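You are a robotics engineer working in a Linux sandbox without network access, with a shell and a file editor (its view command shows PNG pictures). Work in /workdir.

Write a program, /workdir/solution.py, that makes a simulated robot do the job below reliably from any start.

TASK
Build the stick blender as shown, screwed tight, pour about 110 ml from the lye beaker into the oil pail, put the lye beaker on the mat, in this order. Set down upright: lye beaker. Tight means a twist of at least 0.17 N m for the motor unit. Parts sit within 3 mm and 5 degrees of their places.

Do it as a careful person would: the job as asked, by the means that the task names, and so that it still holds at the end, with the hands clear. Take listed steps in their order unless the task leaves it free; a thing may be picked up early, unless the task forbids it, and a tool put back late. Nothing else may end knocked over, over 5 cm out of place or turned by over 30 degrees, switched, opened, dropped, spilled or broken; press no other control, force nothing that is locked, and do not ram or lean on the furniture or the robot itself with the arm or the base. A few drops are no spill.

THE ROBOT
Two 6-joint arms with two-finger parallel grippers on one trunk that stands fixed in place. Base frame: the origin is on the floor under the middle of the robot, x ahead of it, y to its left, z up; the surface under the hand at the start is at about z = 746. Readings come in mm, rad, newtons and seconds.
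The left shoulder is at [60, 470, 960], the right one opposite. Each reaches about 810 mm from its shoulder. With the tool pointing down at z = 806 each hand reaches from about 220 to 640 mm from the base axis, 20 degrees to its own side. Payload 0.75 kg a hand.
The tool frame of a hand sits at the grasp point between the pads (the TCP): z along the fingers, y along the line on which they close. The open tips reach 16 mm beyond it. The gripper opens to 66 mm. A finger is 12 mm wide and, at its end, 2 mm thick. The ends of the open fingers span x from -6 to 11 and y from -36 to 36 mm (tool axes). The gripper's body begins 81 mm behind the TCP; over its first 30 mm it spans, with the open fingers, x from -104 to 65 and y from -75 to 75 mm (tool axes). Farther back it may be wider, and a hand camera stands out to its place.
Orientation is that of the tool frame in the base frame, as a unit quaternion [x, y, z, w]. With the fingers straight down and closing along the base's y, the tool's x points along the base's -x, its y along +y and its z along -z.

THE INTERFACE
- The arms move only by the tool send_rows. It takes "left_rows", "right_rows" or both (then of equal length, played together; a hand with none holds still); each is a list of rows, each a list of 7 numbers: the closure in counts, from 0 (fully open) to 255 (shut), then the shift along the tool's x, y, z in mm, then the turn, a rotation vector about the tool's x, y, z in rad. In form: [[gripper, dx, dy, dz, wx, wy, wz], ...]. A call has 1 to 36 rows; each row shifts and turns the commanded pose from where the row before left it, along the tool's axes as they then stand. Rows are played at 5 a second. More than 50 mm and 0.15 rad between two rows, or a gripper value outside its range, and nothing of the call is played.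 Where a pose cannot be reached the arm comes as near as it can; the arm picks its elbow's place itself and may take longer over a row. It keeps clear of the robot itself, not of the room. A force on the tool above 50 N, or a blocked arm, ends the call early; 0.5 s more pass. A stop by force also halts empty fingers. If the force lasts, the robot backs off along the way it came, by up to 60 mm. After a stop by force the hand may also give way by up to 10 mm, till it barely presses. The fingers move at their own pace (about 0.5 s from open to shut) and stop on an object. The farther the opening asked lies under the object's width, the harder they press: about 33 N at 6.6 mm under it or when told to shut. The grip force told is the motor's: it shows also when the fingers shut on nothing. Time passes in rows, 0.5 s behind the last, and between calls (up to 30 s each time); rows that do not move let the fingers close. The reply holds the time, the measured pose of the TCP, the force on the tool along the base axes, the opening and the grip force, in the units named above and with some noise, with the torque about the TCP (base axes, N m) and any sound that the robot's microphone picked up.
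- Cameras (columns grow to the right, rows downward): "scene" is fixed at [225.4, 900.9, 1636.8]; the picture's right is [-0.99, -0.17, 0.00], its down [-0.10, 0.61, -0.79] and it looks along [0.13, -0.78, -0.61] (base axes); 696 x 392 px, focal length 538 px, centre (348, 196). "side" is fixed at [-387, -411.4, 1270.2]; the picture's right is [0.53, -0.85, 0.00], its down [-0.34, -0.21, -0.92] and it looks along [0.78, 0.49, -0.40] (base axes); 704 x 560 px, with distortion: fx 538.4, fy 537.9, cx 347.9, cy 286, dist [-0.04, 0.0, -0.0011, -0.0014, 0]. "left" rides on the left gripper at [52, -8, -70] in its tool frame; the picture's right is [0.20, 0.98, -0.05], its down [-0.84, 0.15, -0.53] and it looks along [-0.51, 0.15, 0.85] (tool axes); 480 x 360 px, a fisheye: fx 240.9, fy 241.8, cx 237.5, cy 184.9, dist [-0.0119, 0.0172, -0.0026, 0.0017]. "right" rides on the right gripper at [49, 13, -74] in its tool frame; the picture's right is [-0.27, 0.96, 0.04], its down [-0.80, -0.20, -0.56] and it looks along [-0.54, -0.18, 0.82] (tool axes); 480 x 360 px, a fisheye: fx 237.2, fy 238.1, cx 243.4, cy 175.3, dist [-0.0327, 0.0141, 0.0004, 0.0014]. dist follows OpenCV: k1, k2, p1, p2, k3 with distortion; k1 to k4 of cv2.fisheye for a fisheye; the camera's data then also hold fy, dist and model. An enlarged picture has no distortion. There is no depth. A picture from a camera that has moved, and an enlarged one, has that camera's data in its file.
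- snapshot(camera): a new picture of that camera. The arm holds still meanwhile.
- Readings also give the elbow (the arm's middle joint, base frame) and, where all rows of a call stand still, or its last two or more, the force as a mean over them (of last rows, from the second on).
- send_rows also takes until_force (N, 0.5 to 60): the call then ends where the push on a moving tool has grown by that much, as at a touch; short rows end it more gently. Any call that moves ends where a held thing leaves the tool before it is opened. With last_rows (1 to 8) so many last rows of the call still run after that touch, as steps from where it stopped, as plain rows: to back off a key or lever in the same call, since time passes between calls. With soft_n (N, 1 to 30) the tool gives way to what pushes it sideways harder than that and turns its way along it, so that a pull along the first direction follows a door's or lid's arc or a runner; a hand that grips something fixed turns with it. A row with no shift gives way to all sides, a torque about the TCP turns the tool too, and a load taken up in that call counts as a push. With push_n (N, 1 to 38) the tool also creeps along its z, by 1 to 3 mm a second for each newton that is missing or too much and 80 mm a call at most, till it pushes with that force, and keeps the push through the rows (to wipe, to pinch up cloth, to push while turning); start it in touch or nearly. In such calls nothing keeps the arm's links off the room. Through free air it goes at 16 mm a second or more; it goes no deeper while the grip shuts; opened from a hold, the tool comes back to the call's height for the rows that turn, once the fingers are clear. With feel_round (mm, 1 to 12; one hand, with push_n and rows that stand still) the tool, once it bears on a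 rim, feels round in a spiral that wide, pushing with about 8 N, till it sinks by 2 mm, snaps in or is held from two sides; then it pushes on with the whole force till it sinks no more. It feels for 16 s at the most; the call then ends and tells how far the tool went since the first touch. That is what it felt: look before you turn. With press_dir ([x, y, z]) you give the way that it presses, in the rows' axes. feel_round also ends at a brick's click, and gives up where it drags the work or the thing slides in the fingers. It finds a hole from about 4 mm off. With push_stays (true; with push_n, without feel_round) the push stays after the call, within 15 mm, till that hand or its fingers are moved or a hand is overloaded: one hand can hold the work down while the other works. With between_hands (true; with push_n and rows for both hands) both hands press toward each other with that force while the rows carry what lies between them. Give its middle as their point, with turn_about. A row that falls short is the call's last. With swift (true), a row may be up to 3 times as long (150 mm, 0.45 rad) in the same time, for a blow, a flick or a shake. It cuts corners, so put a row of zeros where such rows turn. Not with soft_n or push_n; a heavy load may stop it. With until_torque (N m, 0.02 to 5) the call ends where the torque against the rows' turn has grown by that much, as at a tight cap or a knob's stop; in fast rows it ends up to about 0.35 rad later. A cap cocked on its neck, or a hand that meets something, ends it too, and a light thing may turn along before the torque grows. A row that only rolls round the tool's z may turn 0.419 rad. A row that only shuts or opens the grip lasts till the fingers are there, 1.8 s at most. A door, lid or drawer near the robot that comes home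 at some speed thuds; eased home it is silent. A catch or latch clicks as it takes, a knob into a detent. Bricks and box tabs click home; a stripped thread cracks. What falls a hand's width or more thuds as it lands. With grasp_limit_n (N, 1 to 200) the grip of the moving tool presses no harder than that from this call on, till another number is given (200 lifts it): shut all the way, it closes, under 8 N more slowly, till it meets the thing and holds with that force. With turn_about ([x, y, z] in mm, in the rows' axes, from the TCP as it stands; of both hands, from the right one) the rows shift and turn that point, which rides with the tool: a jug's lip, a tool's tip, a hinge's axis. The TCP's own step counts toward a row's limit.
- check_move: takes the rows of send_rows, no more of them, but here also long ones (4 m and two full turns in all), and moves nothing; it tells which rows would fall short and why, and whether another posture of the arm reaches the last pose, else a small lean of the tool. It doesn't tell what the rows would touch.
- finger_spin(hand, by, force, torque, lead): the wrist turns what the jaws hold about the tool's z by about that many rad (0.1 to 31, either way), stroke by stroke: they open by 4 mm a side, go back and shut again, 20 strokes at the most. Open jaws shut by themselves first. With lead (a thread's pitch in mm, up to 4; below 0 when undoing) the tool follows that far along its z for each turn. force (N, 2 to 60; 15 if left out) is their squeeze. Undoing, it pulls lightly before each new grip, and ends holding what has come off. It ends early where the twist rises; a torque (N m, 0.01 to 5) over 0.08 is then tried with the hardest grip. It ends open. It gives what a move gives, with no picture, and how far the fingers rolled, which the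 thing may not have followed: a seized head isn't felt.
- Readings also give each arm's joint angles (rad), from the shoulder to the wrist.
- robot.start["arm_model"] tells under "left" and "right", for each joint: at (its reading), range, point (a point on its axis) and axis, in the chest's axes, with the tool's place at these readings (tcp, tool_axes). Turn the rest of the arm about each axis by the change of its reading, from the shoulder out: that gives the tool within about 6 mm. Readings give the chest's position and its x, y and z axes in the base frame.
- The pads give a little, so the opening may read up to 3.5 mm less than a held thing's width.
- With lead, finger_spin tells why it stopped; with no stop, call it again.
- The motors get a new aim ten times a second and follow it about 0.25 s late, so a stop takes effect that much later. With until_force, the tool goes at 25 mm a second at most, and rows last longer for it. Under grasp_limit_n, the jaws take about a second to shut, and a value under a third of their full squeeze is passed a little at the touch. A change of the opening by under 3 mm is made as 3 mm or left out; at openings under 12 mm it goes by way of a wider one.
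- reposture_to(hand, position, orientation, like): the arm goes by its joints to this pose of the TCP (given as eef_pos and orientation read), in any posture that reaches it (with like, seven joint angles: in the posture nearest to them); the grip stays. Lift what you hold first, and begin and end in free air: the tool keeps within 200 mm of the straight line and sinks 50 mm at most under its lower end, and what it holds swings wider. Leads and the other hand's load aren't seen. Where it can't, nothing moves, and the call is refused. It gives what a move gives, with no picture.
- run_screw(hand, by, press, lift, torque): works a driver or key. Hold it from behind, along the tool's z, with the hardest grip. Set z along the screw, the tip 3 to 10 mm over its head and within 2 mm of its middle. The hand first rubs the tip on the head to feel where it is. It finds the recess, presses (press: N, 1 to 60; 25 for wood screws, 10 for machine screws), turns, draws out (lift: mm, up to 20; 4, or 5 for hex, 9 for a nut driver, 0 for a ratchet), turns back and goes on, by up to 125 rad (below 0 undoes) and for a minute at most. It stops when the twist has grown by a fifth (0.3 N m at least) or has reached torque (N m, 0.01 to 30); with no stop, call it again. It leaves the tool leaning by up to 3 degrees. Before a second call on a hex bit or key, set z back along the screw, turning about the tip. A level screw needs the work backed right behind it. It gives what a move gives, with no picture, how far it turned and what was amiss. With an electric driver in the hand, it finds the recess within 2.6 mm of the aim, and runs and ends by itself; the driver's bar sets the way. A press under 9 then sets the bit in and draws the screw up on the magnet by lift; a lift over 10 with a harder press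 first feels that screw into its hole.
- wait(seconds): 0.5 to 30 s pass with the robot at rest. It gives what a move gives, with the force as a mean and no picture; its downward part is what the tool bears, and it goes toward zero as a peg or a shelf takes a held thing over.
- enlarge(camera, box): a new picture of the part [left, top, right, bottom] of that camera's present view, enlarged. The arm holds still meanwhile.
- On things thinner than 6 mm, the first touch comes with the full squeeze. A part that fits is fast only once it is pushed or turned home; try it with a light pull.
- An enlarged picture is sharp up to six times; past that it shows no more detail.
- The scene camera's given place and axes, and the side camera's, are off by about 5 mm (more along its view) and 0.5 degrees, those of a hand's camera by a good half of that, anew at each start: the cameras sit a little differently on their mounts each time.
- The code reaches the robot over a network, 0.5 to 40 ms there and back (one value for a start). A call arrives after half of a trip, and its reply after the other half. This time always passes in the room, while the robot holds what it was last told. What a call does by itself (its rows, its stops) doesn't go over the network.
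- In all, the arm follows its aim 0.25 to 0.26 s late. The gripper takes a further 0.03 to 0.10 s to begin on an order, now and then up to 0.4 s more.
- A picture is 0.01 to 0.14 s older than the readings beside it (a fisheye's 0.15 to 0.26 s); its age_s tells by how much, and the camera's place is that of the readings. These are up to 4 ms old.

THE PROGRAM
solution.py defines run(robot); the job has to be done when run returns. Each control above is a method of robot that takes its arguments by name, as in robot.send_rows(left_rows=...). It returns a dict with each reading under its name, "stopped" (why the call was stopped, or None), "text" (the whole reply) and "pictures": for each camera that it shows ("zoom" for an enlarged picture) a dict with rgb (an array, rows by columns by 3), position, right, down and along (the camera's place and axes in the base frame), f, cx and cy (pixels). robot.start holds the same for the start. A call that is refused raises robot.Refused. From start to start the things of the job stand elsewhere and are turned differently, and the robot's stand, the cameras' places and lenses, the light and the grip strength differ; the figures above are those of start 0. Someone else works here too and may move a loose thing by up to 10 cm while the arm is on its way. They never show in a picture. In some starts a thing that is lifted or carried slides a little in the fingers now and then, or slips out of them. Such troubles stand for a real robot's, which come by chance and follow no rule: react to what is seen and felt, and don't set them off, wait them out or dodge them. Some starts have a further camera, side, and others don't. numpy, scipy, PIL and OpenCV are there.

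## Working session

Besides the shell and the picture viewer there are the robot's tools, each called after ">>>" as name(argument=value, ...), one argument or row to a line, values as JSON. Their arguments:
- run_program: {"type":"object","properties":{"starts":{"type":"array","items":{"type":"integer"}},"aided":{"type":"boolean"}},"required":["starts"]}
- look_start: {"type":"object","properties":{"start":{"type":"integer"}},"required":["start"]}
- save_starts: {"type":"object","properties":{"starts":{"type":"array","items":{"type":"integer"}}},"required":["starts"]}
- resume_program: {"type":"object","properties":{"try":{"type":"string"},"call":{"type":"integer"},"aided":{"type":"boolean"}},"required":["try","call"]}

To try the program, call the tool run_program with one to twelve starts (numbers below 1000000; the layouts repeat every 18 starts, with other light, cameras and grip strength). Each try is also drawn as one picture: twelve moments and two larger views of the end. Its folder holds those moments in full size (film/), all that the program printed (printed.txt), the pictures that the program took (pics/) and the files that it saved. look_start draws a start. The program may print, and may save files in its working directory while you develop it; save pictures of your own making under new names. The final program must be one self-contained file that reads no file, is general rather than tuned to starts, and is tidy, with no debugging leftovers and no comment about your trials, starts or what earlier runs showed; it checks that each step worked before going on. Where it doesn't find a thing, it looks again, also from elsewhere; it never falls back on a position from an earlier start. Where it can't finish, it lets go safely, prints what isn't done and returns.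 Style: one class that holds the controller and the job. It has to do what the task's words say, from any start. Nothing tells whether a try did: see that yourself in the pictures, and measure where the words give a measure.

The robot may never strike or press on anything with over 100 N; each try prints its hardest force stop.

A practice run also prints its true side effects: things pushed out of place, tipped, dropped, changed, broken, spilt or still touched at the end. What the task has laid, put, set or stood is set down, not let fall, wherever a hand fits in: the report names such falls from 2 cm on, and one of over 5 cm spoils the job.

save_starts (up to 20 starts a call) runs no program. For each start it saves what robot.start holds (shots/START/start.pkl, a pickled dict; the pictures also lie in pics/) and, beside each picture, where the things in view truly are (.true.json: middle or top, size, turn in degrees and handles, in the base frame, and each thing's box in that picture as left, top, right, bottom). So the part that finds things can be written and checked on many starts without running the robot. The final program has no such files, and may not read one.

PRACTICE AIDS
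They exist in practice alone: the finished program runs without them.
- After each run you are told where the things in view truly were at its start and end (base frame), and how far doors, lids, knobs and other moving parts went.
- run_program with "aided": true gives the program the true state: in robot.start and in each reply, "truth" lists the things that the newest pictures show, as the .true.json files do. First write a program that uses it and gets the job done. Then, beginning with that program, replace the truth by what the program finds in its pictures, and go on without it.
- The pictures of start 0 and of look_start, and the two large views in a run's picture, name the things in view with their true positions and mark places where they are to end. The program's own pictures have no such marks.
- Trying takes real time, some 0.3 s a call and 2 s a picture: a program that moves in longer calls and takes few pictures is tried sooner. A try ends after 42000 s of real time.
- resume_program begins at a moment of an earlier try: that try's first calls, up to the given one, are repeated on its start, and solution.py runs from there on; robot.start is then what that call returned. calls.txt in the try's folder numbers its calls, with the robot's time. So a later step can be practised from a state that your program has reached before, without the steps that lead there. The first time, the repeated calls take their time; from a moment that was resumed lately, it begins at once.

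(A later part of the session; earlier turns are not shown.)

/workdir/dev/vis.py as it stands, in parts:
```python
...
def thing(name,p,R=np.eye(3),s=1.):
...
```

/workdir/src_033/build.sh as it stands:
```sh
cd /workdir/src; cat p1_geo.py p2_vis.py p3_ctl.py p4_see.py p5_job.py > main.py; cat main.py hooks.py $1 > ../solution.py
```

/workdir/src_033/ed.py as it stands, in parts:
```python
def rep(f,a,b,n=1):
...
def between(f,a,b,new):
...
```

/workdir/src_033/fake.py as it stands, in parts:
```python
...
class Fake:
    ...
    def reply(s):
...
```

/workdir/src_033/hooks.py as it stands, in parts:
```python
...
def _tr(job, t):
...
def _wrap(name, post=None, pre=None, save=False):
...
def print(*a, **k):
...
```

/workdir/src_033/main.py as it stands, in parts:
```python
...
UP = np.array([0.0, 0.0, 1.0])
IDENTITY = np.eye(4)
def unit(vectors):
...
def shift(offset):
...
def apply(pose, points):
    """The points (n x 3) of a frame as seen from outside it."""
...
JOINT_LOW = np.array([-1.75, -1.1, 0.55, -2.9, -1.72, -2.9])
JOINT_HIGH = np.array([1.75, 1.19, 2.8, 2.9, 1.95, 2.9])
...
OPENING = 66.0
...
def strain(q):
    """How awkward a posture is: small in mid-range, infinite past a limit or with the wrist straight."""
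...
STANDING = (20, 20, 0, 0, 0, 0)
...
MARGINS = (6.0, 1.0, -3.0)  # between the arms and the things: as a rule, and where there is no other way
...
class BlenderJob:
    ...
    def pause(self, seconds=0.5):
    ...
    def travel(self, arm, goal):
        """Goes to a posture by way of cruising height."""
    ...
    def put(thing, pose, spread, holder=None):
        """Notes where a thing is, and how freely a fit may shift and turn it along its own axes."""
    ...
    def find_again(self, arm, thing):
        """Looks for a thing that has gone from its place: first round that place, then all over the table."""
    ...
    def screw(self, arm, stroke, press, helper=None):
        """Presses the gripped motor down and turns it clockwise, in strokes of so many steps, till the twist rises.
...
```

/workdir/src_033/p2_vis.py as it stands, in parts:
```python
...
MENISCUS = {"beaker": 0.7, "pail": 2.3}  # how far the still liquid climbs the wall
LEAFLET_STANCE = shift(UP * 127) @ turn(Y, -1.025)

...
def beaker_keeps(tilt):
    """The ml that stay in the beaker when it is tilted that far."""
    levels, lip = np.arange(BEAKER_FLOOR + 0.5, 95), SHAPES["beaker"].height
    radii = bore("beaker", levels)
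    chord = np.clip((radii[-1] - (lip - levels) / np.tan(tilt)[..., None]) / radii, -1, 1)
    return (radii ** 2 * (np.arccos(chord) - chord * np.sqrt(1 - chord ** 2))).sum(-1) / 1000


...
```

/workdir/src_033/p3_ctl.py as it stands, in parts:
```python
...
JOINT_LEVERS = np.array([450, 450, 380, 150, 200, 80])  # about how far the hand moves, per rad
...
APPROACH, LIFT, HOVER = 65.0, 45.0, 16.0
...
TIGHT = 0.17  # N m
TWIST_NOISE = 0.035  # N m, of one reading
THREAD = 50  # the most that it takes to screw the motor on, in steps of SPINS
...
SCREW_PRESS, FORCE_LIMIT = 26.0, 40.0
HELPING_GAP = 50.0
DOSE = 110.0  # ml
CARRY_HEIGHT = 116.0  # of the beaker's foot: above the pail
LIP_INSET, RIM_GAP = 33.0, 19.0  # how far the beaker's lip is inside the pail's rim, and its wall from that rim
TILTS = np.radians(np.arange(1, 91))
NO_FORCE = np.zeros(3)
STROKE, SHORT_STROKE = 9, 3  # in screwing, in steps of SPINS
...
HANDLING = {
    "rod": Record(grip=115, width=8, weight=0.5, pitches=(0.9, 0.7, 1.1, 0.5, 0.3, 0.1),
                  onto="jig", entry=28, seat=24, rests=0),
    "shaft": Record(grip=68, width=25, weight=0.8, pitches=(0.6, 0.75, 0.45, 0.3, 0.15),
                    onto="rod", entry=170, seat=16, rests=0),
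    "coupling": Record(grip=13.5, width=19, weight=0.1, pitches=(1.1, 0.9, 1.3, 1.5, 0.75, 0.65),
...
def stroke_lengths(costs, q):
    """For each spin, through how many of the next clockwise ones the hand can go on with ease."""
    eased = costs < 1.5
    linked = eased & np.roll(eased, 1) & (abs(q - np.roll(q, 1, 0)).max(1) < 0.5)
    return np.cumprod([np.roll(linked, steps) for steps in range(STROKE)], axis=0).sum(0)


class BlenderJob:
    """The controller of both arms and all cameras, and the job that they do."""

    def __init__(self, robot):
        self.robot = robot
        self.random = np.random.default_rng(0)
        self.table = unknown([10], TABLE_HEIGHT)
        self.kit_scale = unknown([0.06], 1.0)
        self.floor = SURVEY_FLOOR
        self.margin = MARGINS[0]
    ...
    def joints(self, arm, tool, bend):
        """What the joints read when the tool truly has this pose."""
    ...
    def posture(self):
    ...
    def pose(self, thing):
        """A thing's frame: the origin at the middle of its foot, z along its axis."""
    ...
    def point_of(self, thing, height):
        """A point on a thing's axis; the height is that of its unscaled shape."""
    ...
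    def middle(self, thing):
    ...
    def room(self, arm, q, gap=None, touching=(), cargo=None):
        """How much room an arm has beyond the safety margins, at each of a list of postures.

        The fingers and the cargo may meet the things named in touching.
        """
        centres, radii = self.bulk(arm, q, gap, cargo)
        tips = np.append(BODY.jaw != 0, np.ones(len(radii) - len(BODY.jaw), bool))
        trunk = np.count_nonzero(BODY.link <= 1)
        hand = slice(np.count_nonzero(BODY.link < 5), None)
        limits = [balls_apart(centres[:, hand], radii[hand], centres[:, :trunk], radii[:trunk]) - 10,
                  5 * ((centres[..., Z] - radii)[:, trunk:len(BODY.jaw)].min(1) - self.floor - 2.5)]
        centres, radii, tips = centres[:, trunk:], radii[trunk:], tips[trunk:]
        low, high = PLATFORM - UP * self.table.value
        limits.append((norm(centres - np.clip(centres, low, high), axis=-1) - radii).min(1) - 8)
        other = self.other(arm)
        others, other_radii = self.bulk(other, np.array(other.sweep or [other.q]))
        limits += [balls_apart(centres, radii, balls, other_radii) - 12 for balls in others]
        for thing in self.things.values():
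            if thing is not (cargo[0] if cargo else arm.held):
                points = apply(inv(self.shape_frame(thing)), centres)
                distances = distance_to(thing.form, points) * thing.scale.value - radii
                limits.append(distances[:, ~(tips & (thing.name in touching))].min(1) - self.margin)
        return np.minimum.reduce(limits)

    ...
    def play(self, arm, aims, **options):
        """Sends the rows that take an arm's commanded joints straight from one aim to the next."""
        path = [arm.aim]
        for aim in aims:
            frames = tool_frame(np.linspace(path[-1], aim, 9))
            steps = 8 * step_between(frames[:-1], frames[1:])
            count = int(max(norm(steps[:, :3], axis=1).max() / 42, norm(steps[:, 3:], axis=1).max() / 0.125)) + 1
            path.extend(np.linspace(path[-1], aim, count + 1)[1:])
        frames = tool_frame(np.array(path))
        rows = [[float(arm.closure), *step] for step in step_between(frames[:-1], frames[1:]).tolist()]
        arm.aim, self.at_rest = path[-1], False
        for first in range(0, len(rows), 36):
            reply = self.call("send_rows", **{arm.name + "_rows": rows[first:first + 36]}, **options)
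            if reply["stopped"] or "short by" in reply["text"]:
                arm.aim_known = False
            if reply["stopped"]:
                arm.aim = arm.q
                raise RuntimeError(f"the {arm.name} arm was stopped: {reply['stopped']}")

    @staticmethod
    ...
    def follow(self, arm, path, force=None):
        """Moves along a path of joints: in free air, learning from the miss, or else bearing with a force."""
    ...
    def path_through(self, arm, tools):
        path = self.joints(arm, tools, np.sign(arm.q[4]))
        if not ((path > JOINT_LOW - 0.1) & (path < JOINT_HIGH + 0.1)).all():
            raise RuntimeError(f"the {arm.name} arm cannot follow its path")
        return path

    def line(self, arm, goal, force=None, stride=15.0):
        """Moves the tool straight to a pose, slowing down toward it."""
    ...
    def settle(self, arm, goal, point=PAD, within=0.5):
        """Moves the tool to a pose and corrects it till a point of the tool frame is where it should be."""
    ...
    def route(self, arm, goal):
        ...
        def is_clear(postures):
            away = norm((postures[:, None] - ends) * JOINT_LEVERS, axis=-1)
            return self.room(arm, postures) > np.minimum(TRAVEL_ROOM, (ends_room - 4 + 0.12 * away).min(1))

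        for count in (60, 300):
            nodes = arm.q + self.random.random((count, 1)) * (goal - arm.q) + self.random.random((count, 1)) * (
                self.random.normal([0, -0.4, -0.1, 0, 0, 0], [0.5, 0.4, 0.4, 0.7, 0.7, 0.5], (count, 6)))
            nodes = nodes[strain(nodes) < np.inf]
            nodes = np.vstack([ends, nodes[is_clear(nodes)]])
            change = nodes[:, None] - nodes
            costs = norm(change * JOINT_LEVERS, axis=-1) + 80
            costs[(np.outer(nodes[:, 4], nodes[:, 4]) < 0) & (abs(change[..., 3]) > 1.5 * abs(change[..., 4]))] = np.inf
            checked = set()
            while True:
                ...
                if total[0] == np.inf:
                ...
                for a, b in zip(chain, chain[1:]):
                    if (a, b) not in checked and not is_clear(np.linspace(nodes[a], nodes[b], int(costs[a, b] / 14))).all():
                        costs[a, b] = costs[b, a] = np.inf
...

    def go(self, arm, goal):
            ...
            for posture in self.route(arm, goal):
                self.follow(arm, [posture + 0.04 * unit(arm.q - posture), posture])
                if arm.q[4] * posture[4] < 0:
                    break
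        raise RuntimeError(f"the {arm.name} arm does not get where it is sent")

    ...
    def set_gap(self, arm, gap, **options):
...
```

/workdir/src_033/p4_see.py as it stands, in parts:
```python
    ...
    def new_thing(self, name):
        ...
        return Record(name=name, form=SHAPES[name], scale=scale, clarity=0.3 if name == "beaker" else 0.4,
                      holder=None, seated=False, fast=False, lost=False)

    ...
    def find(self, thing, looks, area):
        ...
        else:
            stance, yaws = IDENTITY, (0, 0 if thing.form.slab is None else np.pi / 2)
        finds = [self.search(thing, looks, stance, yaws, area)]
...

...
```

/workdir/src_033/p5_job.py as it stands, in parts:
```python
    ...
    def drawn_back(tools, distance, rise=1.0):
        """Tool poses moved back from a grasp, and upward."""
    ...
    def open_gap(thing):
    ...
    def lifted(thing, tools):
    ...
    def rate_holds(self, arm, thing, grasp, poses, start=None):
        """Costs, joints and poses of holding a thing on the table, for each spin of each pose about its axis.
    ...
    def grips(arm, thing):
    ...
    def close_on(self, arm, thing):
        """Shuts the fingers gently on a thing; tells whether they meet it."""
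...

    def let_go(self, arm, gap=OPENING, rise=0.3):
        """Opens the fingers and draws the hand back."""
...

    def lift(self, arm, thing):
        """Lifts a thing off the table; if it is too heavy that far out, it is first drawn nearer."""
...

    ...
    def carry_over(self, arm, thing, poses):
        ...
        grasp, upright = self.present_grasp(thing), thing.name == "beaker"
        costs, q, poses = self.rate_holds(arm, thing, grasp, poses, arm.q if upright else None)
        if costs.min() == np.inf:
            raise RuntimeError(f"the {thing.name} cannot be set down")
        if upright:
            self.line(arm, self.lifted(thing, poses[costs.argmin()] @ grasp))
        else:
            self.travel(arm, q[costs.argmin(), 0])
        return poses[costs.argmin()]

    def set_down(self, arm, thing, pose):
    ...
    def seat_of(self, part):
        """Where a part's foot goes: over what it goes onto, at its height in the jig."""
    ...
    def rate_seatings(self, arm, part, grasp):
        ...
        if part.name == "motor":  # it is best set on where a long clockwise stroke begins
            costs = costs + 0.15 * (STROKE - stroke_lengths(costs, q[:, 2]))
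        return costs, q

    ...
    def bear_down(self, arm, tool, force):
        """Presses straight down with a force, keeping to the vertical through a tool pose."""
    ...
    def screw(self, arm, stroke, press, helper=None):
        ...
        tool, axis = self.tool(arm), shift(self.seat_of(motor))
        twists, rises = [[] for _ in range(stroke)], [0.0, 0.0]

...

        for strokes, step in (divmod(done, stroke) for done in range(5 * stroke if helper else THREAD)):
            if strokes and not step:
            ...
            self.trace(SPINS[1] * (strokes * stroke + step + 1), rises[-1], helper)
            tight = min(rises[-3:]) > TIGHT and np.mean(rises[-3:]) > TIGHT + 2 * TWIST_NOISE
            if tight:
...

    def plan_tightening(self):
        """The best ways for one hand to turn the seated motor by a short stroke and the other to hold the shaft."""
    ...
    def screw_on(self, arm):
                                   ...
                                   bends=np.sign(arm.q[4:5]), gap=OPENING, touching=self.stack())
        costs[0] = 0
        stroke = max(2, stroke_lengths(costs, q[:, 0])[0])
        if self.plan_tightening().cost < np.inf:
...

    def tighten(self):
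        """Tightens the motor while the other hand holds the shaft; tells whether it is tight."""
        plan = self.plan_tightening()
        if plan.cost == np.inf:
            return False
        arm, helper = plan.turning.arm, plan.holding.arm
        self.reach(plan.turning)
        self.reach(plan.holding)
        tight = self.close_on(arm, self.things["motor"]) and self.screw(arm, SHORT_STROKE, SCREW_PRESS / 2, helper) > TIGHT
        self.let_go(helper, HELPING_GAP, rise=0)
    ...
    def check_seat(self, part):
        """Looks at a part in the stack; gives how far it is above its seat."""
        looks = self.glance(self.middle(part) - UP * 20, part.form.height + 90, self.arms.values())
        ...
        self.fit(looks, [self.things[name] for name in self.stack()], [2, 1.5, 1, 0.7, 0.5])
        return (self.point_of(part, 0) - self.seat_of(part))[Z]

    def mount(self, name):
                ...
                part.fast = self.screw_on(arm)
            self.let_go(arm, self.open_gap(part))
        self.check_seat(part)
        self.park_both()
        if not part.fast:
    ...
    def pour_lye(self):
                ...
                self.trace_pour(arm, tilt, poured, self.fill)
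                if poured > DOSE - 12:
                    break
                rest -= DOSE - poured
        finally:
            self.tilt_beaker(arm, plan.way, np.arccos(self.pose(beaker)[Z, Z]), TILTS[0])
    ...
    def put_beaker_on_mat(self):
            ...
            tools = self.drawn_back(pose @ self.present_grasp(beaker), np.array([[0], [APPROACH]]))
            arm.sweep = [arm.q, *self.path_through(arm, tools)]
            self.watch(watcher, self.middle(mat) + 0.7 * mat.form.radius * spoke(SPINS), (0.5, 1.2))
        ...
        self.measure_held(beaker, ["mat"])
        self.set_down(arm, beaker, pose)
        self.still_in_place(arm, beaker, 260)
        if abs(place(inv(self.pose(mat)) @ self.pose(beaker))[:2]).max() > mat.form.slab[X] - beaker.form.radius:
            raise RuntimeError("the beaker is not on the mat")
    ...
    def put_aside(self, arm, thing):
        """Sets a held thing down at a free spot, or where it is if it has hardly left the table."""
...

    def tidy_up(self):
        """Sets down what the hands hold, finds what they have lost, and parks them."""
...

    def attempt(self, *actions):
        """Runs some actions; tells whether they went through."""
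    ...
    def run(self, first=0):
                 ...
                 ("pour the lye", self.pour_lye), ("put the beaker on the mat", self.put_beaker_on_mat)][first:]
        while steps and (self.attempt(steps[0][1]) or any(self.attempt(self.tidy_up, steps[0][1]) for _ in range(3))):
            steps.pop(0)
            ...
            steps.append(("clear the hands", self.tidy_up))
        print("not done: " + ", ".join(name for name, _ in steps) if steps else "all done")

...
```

```bash
cd /workdir/src && cat hooks.py sm.sh lg.sh cl.py ed.py ol.py o4.py; cat x1.py; ls /workdir /workdir/tries 2>/dev/null | head -80; ls /tmp/s*.pkl
```

```text
# ================================================================ development hooks (not part of the program)
import pickle as _pickle, time as _time, os as _os, io as _io, traceback as _tb
np.set_printoptions(precision=2, suppress=True, linewidth=200)
cv2.setNumThreads(1)
DEV = Record(n=0, pics=0, f=None, t0=_time.time(), truth={}, calls=[], dumps=0)
def say(*a): print(DEV.n, '%4.0fs' % (_time.time() - DEV.t0), *a, file=DEV.f, flush=True)
class _P(_pickle.Pickler):
    def reducer_override(s, o):
        if isinstance(o, Record) and hasattr(o, 'fields'): return Record, (), {k: v for k, v in vars(o).items() if k not in ('colours', 'fields')}
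        return NotImplemented
def dump(job, label, *extra):
    DEV.dumps += 1; name = '%03d_%s.pkl' % (DEV.dumps, label); _os.makedirs('st', exist_ok=True)
    _P(open('st/' + name, 'wb')).dump(({k: v for k, v in vars(job).items() if k != 'robot'}, extra, dict(DEV.truth), DEV.n)); return name
_call = BlenderJob.call
def _call2(self, control, **kw):
    r = _call(self, control, **kw); DEV.n += 1
    for t in r.get('truth') or []: DEV.truth[t['name']] = dict(t, n=DEV.n)
    DEV.calls.append((DEV.n, control, {k: v for k, v in r.items() if k not in ('pictures', 'text')}, {h: (a.q, a.aim) for h, a in self.arms.items()}))
    extra = [l for l in r['text'].split('\n') if not l.startswith(('t:', 'left_', 'right_', 'chest', 'left joints', 'right joints', 'taken', 'stops so far')) and 'times; it has' not in l]
    if r['stopped'] or extra: say('   !!', control, r['stopped'], extra)
    return r
BlenderJob.call = _call2
_look = BlenderJob.look
def _look2(self, *a):
    L = _look(self, *a)
    for l in L: l.file = (_os.getcwd(), DEV.pics); DEV.pics += 1
    return L
BlenderJob.look = _look2
NAMES = {'rod': 'beater rod', 'shaft': 'blender shaft', 'coupling': 'drive coupling', 'motor': 'motor unit', 'battery': 'battery pack', 'beaker': 'lye beaker', 'pail': 'oil pail', 'mat': 'mat'}
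def _tr(job, t):
    T = DEV.truth.get(NAMES.get(t.name)); R = job.pose(t)
    s = '%s %s tilt %.1f' % (t.name, job.middle(t).round(1), np.degrees(np.arccos(min(1, R[2, 2]))))
    if T and hasattr(job, 'gauge'):
        c = T.get('centre', T.get('top')); w = np.polyval(job.gauge[0], c[0] + 1j * c[1])
        s += ' | true-est %s tilt %s yaw %s%s' % ((np.array([w.real, w.imag, c[2] - job.gauge[1]]) - job.middle(t)).round(1), T.get('tilt'), T['yaw'], ' OLD' * (T['n'] < DEV.n - 5))
    return s
def _wrap(name, post=None, pre=None, save=False):
    f = getattr(BlenderJob, name, None)
    if f is None: return
    def g(self, *a, **k):
        if save: d = dump(self, name, *a)
        if pre: say(name, pre(self, *a), d if save else '')
        r = f(self, *a, **k)
        if post:
            s = post(self, r, *a)
            if s: say(' ', name, s, d[:3] if save else '')
        return r
    setattr(BlenderJob, name, g)
def _surveyed(j, r):
    N = [n for n in NAMES if NAMES[n] in DEV.truth]
    if N:
        A = np.array([j.middle(j.things[n])[:2] for n in N]) @ [1, 1j]; B = np.array([DEV.truth[NAMES[n]].get('centre', DEV.truth[NAMES[n]].get('top'))[:2] for n in N]) @ [1, 1j]
        ok = abs(A - B) < 25; j.gauge = np.polyfit(B[ok], A[ok], 1), DEV.truth['oil pail']['foot_top_z'][0]; say('survey errors', abs(np.polyval(j.gauge[0], B) - A).round(1))
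    return 'scale %.3f jig %s clarity %s' % (j.kit_scale.value[0], j.middle(j.things['jig'])[:2].round(), np.array([t.clarity for t in j.things.values()]))
_wrap('survey', _surveyed)
_wrap('mount', pre=lambda j, t: '=========== ' + t, save=True)
_wrap('pour_lye', pre=lambda j: '===========', save=True)
_wrap('put_beaker_on_mat', pre=lambda j: '===========', save=True)
_wrap('tidy_up', pre=lambda j: '===========', save=True)
_wrap('push_home', lambda j, r, t: str(r), save=True)
_wrap('carry_over', lambda j, r, a, t, p: '%s %s' % (t.name, place(r).round()), save=True)
_wrap('level_in', lambda j, r, v, *a: '%s %.1f peak %.2f' % (v.name, r, j.profile.max()), save=True)
_wrap('lift', lambda j, r, a, t: 'W %.1f' % weight_torques(a.q, a.load)[1] if weight_torques(a.q, a.load)[1] > 9.5 else None)
_wrap('plan_pour', lambda j, r, a, g, s: a.held and '%.2f %s' % (r.cost, getattr(r, 'way', '')))
_cg = BlenderJob.choose_grasp
def _cg2(j, t, *a, **k):
    c = _cg(j, t, *a, **k)
    if not k: say('  choose_grasp', t.name, 'margin', j.margin, '%s cost %.2f pitch %.2f%s q %s' % (c.arm.name, c.cost, np.arcsin(-c.grasp[2, 2]), 'R' * int(c.grasp[1, 1] < 0), c.posture) if c.cost < 99 else 'NONE')
    return c
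BlenderJob.choose_grasp = _cg2
_print = print
def print(*a, **k):
    if not k:
        say('PRINT', *a)
        if str(a[0]).startswith('trouble'): say('    at', [f.name for f in _tb.extract_tb(__import__('sys').exc_info()[2]) if f.name != 'g'])
    else: _print(*a, **k)
def _trace_pour(self, arm, tilt, poured, fill):
    say('  pour tilt %.1f (%.1f) poured %.1f fill %.1f' % (np.degrees(tilt), np.degrees(np.arccos(self.pose(arm.held)[2, 2])), poured, fill), 'pics', DEV.pics, 'true tilt', DEV.truth.get('lye beaker', {}).get('tilt'), [{k: v for k, v in DEV.truth.get(n, {}).items() if k not in ('name', 'centre', 'size', 'yaw', 'tilt', 'foot_top_z', 'top')} for n in ('lye beaker', 'oil pail')])
BlenderJob.trace_pour = _trace_pour
_wrap('presence', lambda j, r, t, L, u=0: '%s %.2f/%.2f n=%d' % (t.name, r, t.clarity, len(L)) if len(L) < 12 and (not u or r < .7 * t.clarity) else None, save=True)
_wrap('still_in_place', lambda j, r, a, t, w: _tr(j, t) if w < 300 or not r else None)
_wrap('find_again', lambda j, r, a, t: _tr(j, t))
_wrap('find', lambda j, r, t, L, a: None if len(L) > 30 and r else '%s %s' % (t.name, r), save=True)
_wrap('close_on', lambda j, r, a, t: '%s gap %.1f' % (r, a.gap) if not r or t.name == 'beaker' else None)
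def _fih(j, r, t, L): DEV.fih = '%.2f n=%d' % (r, len(L))
_wrap('find_in_hand', _fih, save=True)
_wrap('measure_held', lambda j, r, t, *a: '%s pad %s %s %s' % (DEV.fih, apply(j.present_grasp(t), PAD[None])[0].round(1), _tr(j, t), '%03d' % DEV.dumps) + (' foot %s' % (j.point_of(t, 0) - j.seat_of(t)).round(1) if t.name in PARTS else ''))
_wrap('lower', lambda j, r, *a: '%.1f' % r)
_wrap('click_home', lambda j, r, a, g: '%s max F %.0f at %s' % (r, max(c[2][a.name + '_contact_force'][2] for c in DEV.calls[-5:] if c[1] != 'enlarge'), (place(j.tool(a)) - place(g)).round(1)))
_wrap('check_seat', lambda j, r, t: '%.1f %s' % (r, _tr(j, t)), save=True)
_wrap('screw', lambda j, r, a, *b: '%.2f %s %s' % (r, a.name, b[:2]), save=True)
_wrap('tighten', pre=lambda j: '', save=True)
_settle = BlenderJob.settle
def _settle2(self, arm, goal, *a, **k):
    n = DEV.n; _settle(self, arm, goal, *a, **k)
    if DEV.n - n > 7: say('  settle took', DEV.n - n, step_between(goal, self.tool(arm)), arm.q)
BlenderJob.settle = _settle2
def _trace(self, turned, rise, helper):
    s = ''
    if DEV.truth and (turned < .2 or turned > 5.9 or helper):
        self.look(self.cameras['scene'], self.middle(self.things['motor']), 500); m, h = DEV.truth['motor unit'], DEV.truth['blender shaft']
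        s = 'motor %s shaft %s rel %s dz %s tilt %s %s' % (m['yaw'], h['yaw'], (m['yaw'] - h['yaw']) % 360, m['centre'][2] - h['centre'][2], m['tilt'], 'OLD' * (h['n'] < DEV.n))
    print('%.0f %.2f' % (np.degrees(turned), rise), *('%.2f' % a.twist for a in self.arms.values()), s, file=open('screw.txt', 'a'))
BlenderJob.trace = _trace
def run(robot):
    DEV.f = open('log.txt', 'w'); DEV.t0 = _time.time()
    for t in robot.start.get('truth') or []: DEV.truth[t['name']] = dict(t, n=0)
    if robot.start.get('t', 1) > 0:
        job = BlenderJob.__new__(BlenderJob); st, _, DEV.truth, DEV.n = _pickle.load(open(open('/workdir/src/resume.txt').read().strip(), 'rb')); vars(job).update(st, robot=robot)
    else: job = BlenderJob(robot)
    try: job.run(len(job.things) and 1 + sum(job.things[n].fast for n in PARTS) + (getattr(job, "oil_level", None) is not None))
    except BaseException: say(''.join(_tb.format_exc().splitlines(True)[-9:]))
    finally: dump(job, 'end'); _pickle.dump(DEV.calls, open('calls.pkl', 'wb')); say('end cpu %.0f' % _time.process_time())
# sm.sh run [starts]: key events
r=$1; shift; S="$@"; [ -z "$S" ] && S=$(ls -d /workdir/runs/${r}_start* | sed 's/.*start//')
for s in $S; do echo "== $s: $(grep -E 'PRINT|click_home|screw |tighten|push_home|pour tilt|level_in|find_again|lift|!!|Error|settle took| at \[' /workdir/runs/${r}_start$s/log.txt | grep -v "'heard: snap'\]" | sed -E 's/ +[0-9]+s +/ /; s/ +/ /g; s/\[ /[/g; s/ \| true-est.*//; s/ pics [0-9]+//; s/(settle took [0-9]+).*/\1/; s/[0-9]+_[a-z_]+\.pkl//; s/click_home/click/; s/level_in //; s/PRINT //' | cut -c1-${W:-130} | head -${N:-22} | tr '\n' ';')"; done
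# lg.sh run start from-pattern [n]
sed -n "/$3/,\$p" /workdir/runs/$1_start$2/log.txt | grep -v -E 'presence|still_in_place' | sed -E 's/ +[0-9]+s +/ /; s/ +/ /g; s/measure_held/mh/; s/ yaw [-0-9.]+//; s/\[ /[/g' | cut -c1-${W:-230} | head -${4:-40}
from ol import *
def calls(run,s,a,b,hand,step=1,only=None):
    d=f'/workdir/runs/{run}_start{s}'; C=pickle.load(open(d+'/calls.pkl','rb')); j=load(glob.glob(d+'/st/*end.pkl')[0],False)[0]; arm=j.arms[hand]; arm.load=0
    for n,c,r,A in [c for c in C if a<=c[0]<=b and c[1]!='enlarge'][::step]:
        q,aim=A[hand]; print(n,c[0],place(j.tool(arm,q)@shift(PAD)).round(1),'F',np.round(r[hand+'_contact_force']),'gap',r[hand+'_finger_gap'],*(('q',q,'aim-q',(1000*(aim-q)).round()) if only is None else ()))
if __name__=='__main__': calls(sys.argv[1],*map(int,sys.argv[2:5]),sys.argv[5],*map(int,sys.argv[6:]))
def rep(f,a,b,n=1):
    s=open('/workdir/src/'+f).read(); assert s.count(a)>=1,(f,a); assert n==0 or s.count(a)==n,(f,a,s.count(a)); open('/workdir/src/'+f,'w').write(s.replace(a,b))
def between(f,a,b,new):
    s=open('/workdir/src/'+f).read(); i=s.index(a); k=s.index(b,i+1) if b else len(s); open('/workdir/src/'+f,'w').write(s[:i]+new+s[k:])
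"""offline helpers"""
import os; os.environ['OMP_NUM_THREADS']=os.environ['OPENBLAS_NUM_THREADS']='1'
import sys,pickle,glob,json,time,functools; sys.path.insert(0,'/workdir/dev')
from PIL import Image
from main import *
from mont import mont
from plot import plot
cv2.setNumThreads(1); np.set_printoptions(precision=2,suppress=True,linewidth=200)
NAMES={'rod':'beater rod','shaft':'blender shaft','coupling':'drive coupling','motor':'motor unit','battery':'battery pack','beaker':'lye beaker','pail':'oil pail','mat':'mat'}
@functools.lru_cache(None)
def zooms(d): return sorted(glob.glob(d+'/pics/*zoom.png'),key=lambda f:int(os.path.basename(f).split('_')[0]))
def pic(l):
    f=zooms(l.file[0])[l.file[1]]; d=json.load(open(f[:-3]+'json')); d['rgb']=np.array(Image.open(f).convert('RGB')); return d
def revive(o,seen=None):
    if isinstance(o,(list,tuple)): [revive(x) for x in o]
    elif isinstance(o,dict): [revive(x) for x in o.values()]
    elif isinstance(o,Record) and hasattr(o,'file') and not hasattr(o,'fields'): vars(o).update(vars(develop(pic(o))))
def load(f,pics=True):
    st,extra,T,n=pickle.load(open(f,'rb')); j=BlenderJob.__new__(BlenderJob); vars(j).update(st)
    if pics: revive([extra,getattr(j,'looks',[])])
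    return j,extra,T
def survey_of(s): return load(glob.glob(f'/workdir/runs/02[56]_start{s}/st/*end.pkl')[0])
def draw(j,l,things=None,k=1):
    im=cv2.resize(pic(l)['rgb'],None,fx=k,fy=k)
    for t in (j.things.values() if things is None else things):
        s=j.sight(l,t)
        if s is None: continue
        for u in project(l,apply(inv(j.look_pose(l))@j.shape_frame(t),s.points)): cv2.circle(im,tuple(((u+.5)*k*16-8).astype(int).tolist()),16,(255,0,255),-1,cv2.LINE_AA,4)
    return im
def fitin(im,w=480,h=480):
    k=min(w/im.shape[1],h/im.shape[0]); return cv2.resize(im,None,fx=k,fy=k,interpolation=cv2.INTER_AREA)
def show(ims,cols=4,w=480): mont([fitin(i,w,w) for i in ims],'/workdir/dev/m.png',cols)
def crop(j,l,t,w=200,over=False,pad=1.25):
    seen=inv(j.look_pose(l))@j.shape_frame(t); m=apply(seen,UP[None]*t.form.height/2)[0]; d=unit(m); up=seen[:3,2] if abs(unit(seen[:3,2])@d)<.999 else seen[:3,0]; r=unit(np.cross(d,up)); dn=np.cross(d,r)
    e=np.hypot(t.form.radius,t.form.height/2)*pad; a=np.linspace(-e,e,w); P=m+a[None,:,None]*r+a[:,None,None]*dn
    im=cv2.remap(pic(l)['rgb'],np.ascontiguousarray(project(l,P),np.float32),None,cv2.INTER_CUBIC)
    s=j.sight(l,t)
    if over and s:
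        Y=apply(seen,s.points); Y=Y/(Y@d)[:,None]*norm(m)
        for u in (np.c_[Y@r,Y@dn]/e+1)/2*(w-1): cv2.circle(im,tuple((u*16).astype(int).tolist()),12,(255,0,255),-1,cv2.LINE_AA,4)
    return im
def rings(j,t,L,zs,rf,far=False):
    a=np.linspace(0,2*np.pi,48,endpoint=False); S=0; W=0
    for l in L:
        if not j.sight(l,t): continue
        cam=j.look_pose(l); fr=j.shape_frame(t); seen=inv(cam)@fr; z,b=grid(zs,a); r=rf(z); Q=np.c_[r*np.cos(b),r*np.sin(b),z]; P=apply(seen,Q)
        n=edge_normals(l,P,np.c_[-np.sin(b),np.cos(b),0*b]@seen[:3,:3].T); u=project(l,P); ok=in_frame(l,u)&~hides(t.form,Q,place(inv(seen)))
        S=S+(edge_support(l,u,n,.5)*ok).reshape(len(zs),-1).sum(1); W=W+ok.reshape(len(zs),-1).sum(1)
    return np.convolve(S/(W+20),np.ones(5)/5,'same')
def relook(j,d,n):
    """rebuild the look for picture n, taken in the job's present posture"""
    l=Record(file=(d,n)); p=pic(l); vars(l).update(vars(develop(p))); l.posture=j.posture(); l.slack=np.zeros(6)
    l.camera=min(j.cameras.values(),key=lambda c:norm(place(j.camera_pose(c,c.mount,l.posture))+UP*j.table.value-p['position'])); l.mount=j.mount_of(l.camera.arm,p); return l
def unroll(j,l,t,zs,rf,angles):
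    seen=inv(j.look_pose(l))@j.shape_frame(t); e=place(inv(seen)); z,a=np.meshgrid(zs[::-1],angles+np.arctan2(e[1],e[0]),indexing='ij')
    P=rf(z)[...,None]*spoke(a)+z[...,None]*UP
    return cv2.remap(pic(l)['rgb'],np.ascontiguousarray(project(l,apply(seen,P.reshape(-1,3))).reshape(z.shape+(2,)),np.float32),None,cv2.INTER_CUBIC)
from ol import *
for s in map(int,sys.argv[1:]):
    j=pickle.load(open(f'/tmp/s{s}.pkl','rb'))
    if isinstance(j,tuple): j=j[0]
    if isinstance(j,dict): d=j; j=BlenderJob.__new__(BlenderJob); vars(j).update(d)
    j.margin=6; j.floor=0
    for a in j.arms.values(): a.q=PARKED; a.sweep=[]; a.held=None
    for t in j.things.values(): t.seated=t.name in('jig','leaflet'); t.form=SHAPES[t.name]
    for n in PARTS[:3]: j.note_seated(j.things[n])
    m=j.things['motor']; c=j.choose_grasp(m,partial(j.seating_cost,m))
    if c.cost>99: print(s,'none'); continue
    arm=c.arm; cs,q=j.rate_seatings(arm,m,c.grasp); arm.q=q[cs.argmin(),2]; Ws=weight_torques(q[cs.argmin()],3.5)[:,1].max()
    Wp=weight_torques(j.joints(arm,j.pose(m)@turn(Z,c.spin)@c.grasp,1),3.5)[1]
    j.note_seated(m); tool=j.tool(arm); axis=shift(j.seat_of(m)); tools=axis@turn(Z,SPINS)@inv(axis)@tool
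    costs,q=j.rate_paths(arm,np.stack([tools,j.drawn_back(tools,APPROACH,.3)],1),bends=np.sign(arm.q[4:5]),gap=OPENING,touching=j.stack()); costs[0]=0
    L=max(2,stroke_lengths(costs,q[:,0])[0]); t=time.time(); p=j.plan_tightening()
    az=lambda T:'az %.0f p %.1f z %.0f%s'%(np.degrees(np.arctan2(T[1,2],T[0,2])),np.arcsin(-T[2,2]),T[2,3],'R'*int(T[2,0]>0))
    print(s%18,arm.name,'L',L,'%.1fs plan %.2f'%(time.time()-t,p.cost),*((p.turning.arm.name,az(p.turning.tool),'|',az(p.holding.tool),'%.2f'%p.holding.cost) if p.cost<99 else ()))
def _exp(self, first):
    C = {c[0]: c for c in _pickle.load(open('/workdir/runs/032_start33/calls.pkl', 'rb'))}
    for h, a in self.arms.items():
        a.q, a.aim = C[622][3][h]; a.closure = 255; a.way = np.where(a.q >= C[617][3][h][0], 1., -1.)
    arm, helper = self.arms['right'], self.arms['left']
    def rep(s):
        self.look(self.cameras['scene'], self.middle(self.things['motor']), 420); self.look(self.cameras['side'], self.middle(self.things['motor']) + UP * 60, 200)
        say(s, place(self.tool(arm) @ shift(PAD)).round(1), arm.gap, [(DEV.truth[n]['centre'], DEV.truth[n]['tilt'], DEV.truth[n]['yaw']) for n in ('motor unit', 'blender shaft')])
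    rep('start'); self.bear_down(arm, self.tool(arm), 0); rep('unloaded')
    self.let_go(helper, HELPING_GAP, rise=0); rep('helper gone')
    self.look(self.cameras['left'], self.middle(self.things['jig']), 120)
    tool = self.tool(arm); self.line(arm, tool, NO_FORCE); self.set_gap(arm, arm.gap + 7); rep('open')
    for d in (4, 8, 14, 20, 30, 45, 65):
        self.line(arm, self.drawn_back(tool, d, .3)); rep(d)
BlenderJob.run = _exp
/workdir:
dev
pics
runs
shots
solution.py
src
src_027
src_031
start0
/tmp/s18.pkl
/tmp/s19.pkl
/tmp/s20.pkl
/tmp/s21.pkl
/tmp/s22.pkl
/tmp/s23.pkl
/tmp/s24.pkl
/tmp/s25.pkl
/tmp/s26.pkl
/tmp/s27.pkl
/tmp/s28.pkl
/tmp/s29.pkl
/tmp/s30.pkl
/tmp/s31.pkl
/tmp/s32.pkl
/tmp/s33.pkl
```

```bash
cd /workdir/src && cp -r /workdir/src /workdir/src_033 && cat > t.py <<'E'
import numpy as np,glob
for f in sorted(glob.glob('/workdir/runs/03[0-2]_start*/screw.txt'))+sorted(glob.glob('/workdir/runs/029_start*/screw.txt')):
    R=[l.split() for l in open(f)]; a=np.array([float(r[0]) for r in R]); r=np.array([float(r[1]) for r in R])
    for A,B in zip(np.split(a,np.flatnonzero(np.diff(a)<0)+1),np.split(r,np.flatnonzero(np.diff(a)<0)+1)):
        o=[]
        for n0 in (1,2):
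            hit=[A[i] for i in range(len(A)) if any(np.r_[np.zeros(9),B[:i+1]][-n:].mean()>.17+4*.035/np.sqrt(n) for n in range(n0,10))]
            o.append(hit[:1])
        print(f.split('/')[-2],len(A),o,'max early %.2f'%B[A<min(330,A[-1]/2 if A[-1]<200 else 999)].max(initial=0),'last',B[-6:])
E
python t.py
```

```text
032_start16 2 [[], []] max early 0.00 last [0. 0.]
032_start17 35 [[np.float64(330.0)], [np.float64(330.0)]] max early 0.15 last [0.11 0.14 0.15 0.45 0.28 0.38]
032_start23 50 [[], []] max early 0.14 last [0.25 0.1  0.18 0.15 0.24 0.14]
032_start23 9 [[np.float64(70.0)], [np.float64(70.0)]] max early 0.18 last [0.18 0.07 0.1  0.72 0.66 0.46]
032_start24 50 [[], []] max early 0.05 last [0.09 0.11 0.12 0.11 0.2  0.16]
032_start24 9 [[np.float64(80.0)], [np.float64(80.0)]] max early 0.03 last [ 0.03 -0.05  0.06  0.28  0.41  0.2 ]
032_start26 45 [[np.float64(450.0)], [np.float64(450.0)]] max early 0.09 last [-0.05  0.16  0.17  0.23  0.24  0.39]
032_start31 46 [[np.float64(420.0)], [np.float64(460.0)]] max early 0.09 last [0.17 0.32 0.15 0.17 0.28 0.37]
032_start33 50 [[], []] max early 0.19 last [0.06 0.03 0.13 0.18 0.24 0.08]
032_start33 9 [[np.float64(70.0)], [np.float64(80.0)]] max early 0.00 last [-0.17  0.05  0.02  0.51  0.79  0.81]
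032_start36 41 [[np.float64(400.0)], [np.float64(400.0)]] max early 0.08 last [0.05 0.08 0.1  0.27 0.36 0.25]
```

```bash
cd /workdir/src && cat > e.py <<'E'
from ed import *
# 1 strokes / joint jumps
rep('p3_ctl.py','    eased = costs < 1.5\n','    eased = (costs < np.inf) & (strain(q) < 1.2)\n')
rep('p3_ctl.py','''        if not ((path > JOINT_LOW - 0.1) & (path < JOINT_HIGH + 0.1)).all():
''','''        smooth = abs(np.diff(np.vstack([arm.q, path]), axis=0)) < 0.6
        if not (smooth & (path > JOINT_LOW - 0.1) & (path < JOINT_HIGH + 0.1)).all():
''')
rep('p5_job.py','''            costs = costs + 0.15 * (STROKE - stroke_lengths(costs, q[:, 2]))
''','''            strokes = stroke_lengths(costs, q[:, 2])
            costs = costs + 0.15 * (STROKE - strokes) + 3 * (strokes < SHORT_STROKE)
''')
between('p5_job.py','        costs[0] = 0\n','    def tighten','''        stroke = stroke_lengths(costs, q[:, 0])[-1]
        if stroke < SHORT_STROKE - 1:
            return False
        stroke = min(stroke + 1, STROKE)
        if self.plan_tightening().cost < np.inf:
            return self.screw(arm, stroke, SCREW_PRESS) > TIGHT + TWIST_NOISE
        return self.screw(arm, stroke, FORCE_LIMIT) > TIGHT - TWIST_NOISE

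''')
rep('p5_job.py','range(5 * stroke if helper else THREAD)','range(THREAD)')
between('p5_job.py','            tight = min(rises','    def plan_tightening','''            certain = [twist for count in range(1, STROKE + 1) for twist in [np.mean(rises[-count:])]
                       if twist > TIGHT + 4 * TWIST_NOISE / np.sqrt(count)]
            if certain:
                break
        self.bear_down(arm, self.tool(arm), 0)
        return max(certain, default=np.mean(rises[-STROKE:]))

''')
rep('p5_job.py','[[] for _ in range(stroke)], [0.0, 0.0]','[[] for _ in range(stroke)], [0.0] * STROKE')
rep('p5_job.py','''            arm.sweep = [arm.q, *self.path_through(arm, tools)]''','''            arm.sweep = [arm.q, *self.joints(arm, tools, np.sign(arm.q[4]))]''')
# 2 release
between('p5_job.py','    def let_go','    def lift(','''    def let_go(self, arm, gap=OPENING, rise=0.3, around=None):
        """Opens the fingers, centres them around a standing thing if one is given, and draws the hand back."""
        arm.held, arm.load = None, 0.0
        tool = self.tool(arm)
        self.line(arm, tool, NO_FORCE)
        if arm.gap + 10 < gap:
            self.set_gap(arm, arm.gap + 7)
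        self.set_gap(arm, gap)
        if around:
            tool = tool @ shift([0, apply(inv(tool), self.middle(around)[None])[0, Y], 0])
            self.settle(arm, tool, within=1.0)
        self.line(arm, self.drawn_back(tool, APPROACH, rise), stride=5)

''')
rep('p5_job.py','''        self.let_go(helper, HELPING_GAP, rise=0)
        self.let_go(arm)
''','''        self.let_go(arm, around=motor)
        self.let_go(helper, HELPING_GAP, rise=0, around=shaft)
''')
rep('p5_job.py','''        plan = self.plan_tightening()
        if plan.cost == np.inf:
            return False
''','''        motor, shaft, plan = self.things["motor"], self.things["shaft"], self.plan_tightening()
        if plan.cost == np.inf:
            return False
''')
rep('p5_job.py','self.close_on(arm, self.things["motor"]) and','self.close_on(arm, motor) and')
rep('p5_job.py','''            self.let_go(arm, self.open_gap(part))
        self.check_seat(part)
''','''            self.let_go(arm, self.open_gap(part), around=part)
        self.check_seat(part)
''')
rep('p5_job.py','''        """Looks at a part in the stack; gives how far it is above its seat."""''','''        """Looks whether a part is in the stack, and whether it is right down in its seat."""''')
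rep('p5_job.py','''        return (self.point_of(part, 0) - self.seat_of(part))[Z]
''','''        if HANDLING[part.name].rests and (self.point_of(part, 0) - self.seat_of(part))[Z] > 3:
            part.fast = False
''')
rep('hooks.py',"lambda j, r, t: '%.1f %s' % (r, _tr(j, t)), save=True)","lambda j, r, t: '%.1f %s' % ((j.point_of(t, 0) - j.seat_of(t))[Z], _tr(j, t)), save=True)")
# 3 wrist flip
rep('p3_ctl.py','''class BlenderJob:
''','''def leg(start, end):
    """The corners of a joint move between two postures: while the wrist is nearly straight, it alone moves."""
    if start[4] * np.sign(end[4]) > 0.25:
        return np.array([start, end])
    before, after = np.maximum([abs(start[4]) - 0.3, abs(end[4]) - 0.3], [0, 1e-3])
    corners = np.tile(start + (end - start) * before / (before + after), (2, 1))
    corners[:, 4] = np.clip([start[4], end[4]], -0.3, 0.3)
    return np.array([start, *corners, end])


class BlenderJob:
''')
rep('p3_ctl.py','''            count = int(max(norm(steps[:, :3], axis=1).max() / 42, norm(steps[:, 3:], axis=1).max() / 0.125)) + 1
''','''            count = 1 + int(max(norm(steps[:, :3], axis=1).max() / 42, norm(steps[:, 3:], axis=1).max() / 0.125,
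                                abs(aim - path[-1]).max() / 0.2))
''')
rep('p3_ctl.py','''            if reply["stopped"] or "short by" in reply["text"]:
                arm.aim_known = False
            if reply["stopped"]:
                arm.aim = arm.q
                raise RuntimeError(f"the {arm.name} arm was stopped: {reply['stopped']}")
''','''            if reply["stopped"] or "short by" in reply["text"]:
                arm.aim, arm.aim_known = arm.q, False
                break
        if reply["stopped"]:
            raise RuntimeError(f"the {arm.name} arm was stopped: {reply['stopped']}")
''')
rep('p3_ctl.py','''            change = nodes[:, None] - nodes
            costs = norm(change * JOINT_LEVERS, axis=-1) + 80
            costs[(np.outer(nodes[:, 4], nodes[:, 4]) < 0) & (abs(change[..., 3]) > 1.5 * abs(change[..., 4]))] = np.inf
''','''            costs = norm((nodes[:, None] - nodes) * JOINT_LEVERS, axis=-1) + 80
            costs += 300 * (np.outer(nodes[:, 4], nodes[:, 4]) < 0)
''')
rep('p3_ctl.py','''not is_clear(np.linspace(nodes[a], nodes[b], int(costs[a, b] / 14))).all():''','''not is_clear(postures_along(leg(nodes[a], nodes[b]))).all():''')
rep('p3_ctl.py','''class BlenderJob:
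''','''def postures_along(corners):
    return np.vstack([np.linspace(start, end, 3 + int(norm((end - start) * JOINT_LEVERS) / 14))
                      for start, end in zip(corners, corners[1:])])


class BlenderJob:
''')
rep('p3_ctl.py','''                self.follow(arm, [posture + 0.04 * unit(arm.q - posture), posture])
                if arm.q[4] * posture[4] < 0:
''','''                corners = leg(arm.q, posture)
                self.follow(arm, [*corners[1:-1], posture + 0.04 * unit(corners[-2] - posture), posture])
                if abs(arm.q - posture).max() > 0.3:
''')
# 4 pour
rep('p2_vis.py','''LEAFLET_STANCE =''','''LIP_HEAD = 1.8  # how high the lye stands over the lip when it stops running
LEAFLET_STANCE =''')
rep('p2_vis.py','''    chord = np.clip((radii[-1] - (lip - levels) / np.tan(tilt)[..., None]) / radii, -1, 1)
''','''    depths = ((lip - levels) * np.cos(tilt)[..., None] + LIP_HEAD) / np.sin(tilt)[..., None]
    chord = np.clip((radii[-1] - depths) / radii, -1, 1)
''')
rep('p5_job.py','''                if poured > DOSE - 12:
                    break
                rest -= DOSE - poured
''','''                if poured > DOSE - 20:
                    break
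                rest -= (DOSE - poured) / 2
''')
rep('p3_ctl.py','LIP_INSET, RIM_GAP = 33.0, 19.0','LIP_INSET, RIM_GAP = 33.0, 14.0')
# 5 beaker check
rep('p4_see.py','''                      holder=None, seated=False''','''                      ground=0.0, holder=None, seated=False''')
rep('p4_see.py','''            stance, yaws = IDENTITY, (0, 0''','''            stance, yaws = shift(UP * thing.ground), (0, 0''')
rep('p5_job.py','''        self.set_down(arm, beaker, pose)
        self.still''','''        self.set_down(arm, beaker, pose)
        beaker.ground, beaker.clarity = pose[Z, 3], 0.18  # with little in it, it hardly shows
        self.still''')
rep('p5_job.py','steps[0][1]) for _ in range(3)))','steps[0][1]) for _ in range(5)))')
# 6 floor
rep('p3_ctl.py','''.min(1) - self.floor - 2.5)]''','''.min(1) - self.floor + 1.7 - 0.7 * self.margin)]''')
E
python e.py && sh build.sh && python o4.py 18 19 20 21 22 23 24 25 26 27 28 29 30 31 32 33
```

```text
0 left L 9 0.3s plan 0.43 right az 100 p 0.4 z 258 | az -70 p 0.3 z 105 0.22
1 left L 4 0.5s plan 0.38 right az 80 p 1.0 z 244 | az -80 p 0.3 z 94 0.21
2 left L 5 0.6s plan 0.39 right az 90 p 1.0 z 261 | az -60 p 0.3 z 101 0.22
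3 left L 8 0.5s plan 0.40 left az 0 p 1.0 z 264 | az 30 p 0.3 z 102 0.23
4 left L 5 0.4s plan 0.41 right az 50 p 1.0 z 266 | az -60 p 0.3 z 103 0.24
5 left L 6 0.7s plan 0.40 left az 0 p 1.0 z 275 | az 30 p 0.3 z 106 0.23
6 left L 5 0.7s plan 0.39 right az 80 p 1.0 z 273 | az -90 p 0.3 z 105 0.22
7 left L 9 0.4s plan 0.40 right az 70 p 1.0 z 254 | az -100 p 0.3 z 98 0.23
8 left L 9 0.1s plan inf
9 left L 6 0.4s plan 0.38 right az 90 p 1.0 z 248 | az -70 p 0.3 z 96 0.22
10 left L 9 0.6s plan 0.41 right az 110 p 0.4 z 236 | az -60 p 0.3 z 96 0.21
11 left L 5 0.2s plan 0.94 left az 0 p 1.0 z 263 | az 30 p 0.3 z 101 0.76
12 left L 8 0.3s plan 0.44 right az 100 p 0.4 z 238 | az -70 p 0.3 z 97 0.21
13 left L 4 0.5s plan 0.36 right az 60 p 1.0 z 253 | az -100 p 0.3 z 98 0.20
14 left L 9 0.1s plan inf
15 left L 9 0.5s plan 0.44 right az 80 p -0.1 z 255 | az -80 p 0.3 z 109 0.22
```

```bash
cd /workdir/src && cat > e.py <<'E'
from ed import *
rep('p5_job.py','''        stroke = stroke_lengths(costs, q[:, 0])[-1]
        if stroke < SHORT_STROKE - 1:
            return False
        stroke = min(stroke + 1, STROKE)
''','''        costs[0] = 0
        stroke = stroke_lengths(costs, q[:, 0])[0]
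        if stroke < SHORT_STROKE:
            return False
''')
rep('p5_job.py','''        costs, q, poses = self.rate_holds(arm, thing, grasp, poses, arm.q if upright else None)
        if costs.min() == np.inf:
            raise RuntimeError(f"the {thing.name} cannot be set down")
        if upright:
            self.line(arm, self.lifted(thing, poses[costs.argmin()] @ grasp))
        else:
            self.travel(arm, q[costs.argmin(), 0])
        return poses[costs.argmin()]
''','''        for self.margin in MARGINS:
            costs, q, spun = self.rate_holds(arm, thing, grasp, poses, arm.q if upright else None)
            if costs.min() < np.inf:
                break
        else:
            raise RuntimeError(f"the {thing.name} cannot be set down")
        if upright:
            self.line(arm, self.lifted(thing, spun[costs.argmin()] @ grasp))
        else:
            self.travel(arm, q[costs.argmin(), 0])
        return spun[costs.argmin()]
''')
between('p5_job.py','    def tidy_up','    def attempt','''    def free_hands(self):
        """Sets down what the hands hold, and notes what has slipped out of them."""
        self.pause()
        for arm in self.arms.values():
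            arm.sweep, thing = [], arm.held
            if thing and self.grips(arm, thing):
                self.put_aside(arm, thing)
            elif thing or arm.closure == 255:
                if thing:
                    self.put(thing, self.pose(thing), STANDING)
                    thing.lost = True
                self.let_go(arm)

    def find_lost(self):
        for thing in list(self.things.values()):
            if thing.lost:
                self.find_again(self.arms["left" if self.middle(thing)[Y] > 0 else "right"], thing)

''')
between('p5_job.py','        while steps and','        print("not done','''        recovery = (self.free_hands, self.find_lost, self.park_both)
        while steps and (self.attempt(steps[0][1]) or any(self.attempt(*recovery, steps[0][1]) for _ in range(5))):
            steps.pop(0)
        if not any(self.attempt(self.free_hands, self.park_both) for _ in range(3)):
            steps.append(("clear the hands", self.park_both))
''')
rep('hooks.py',"_wrap('tidy_up'","_wrap('free_hands'")
E
python e.py && sh build.sh && python -c "import main"
```

```text
(no output)
```

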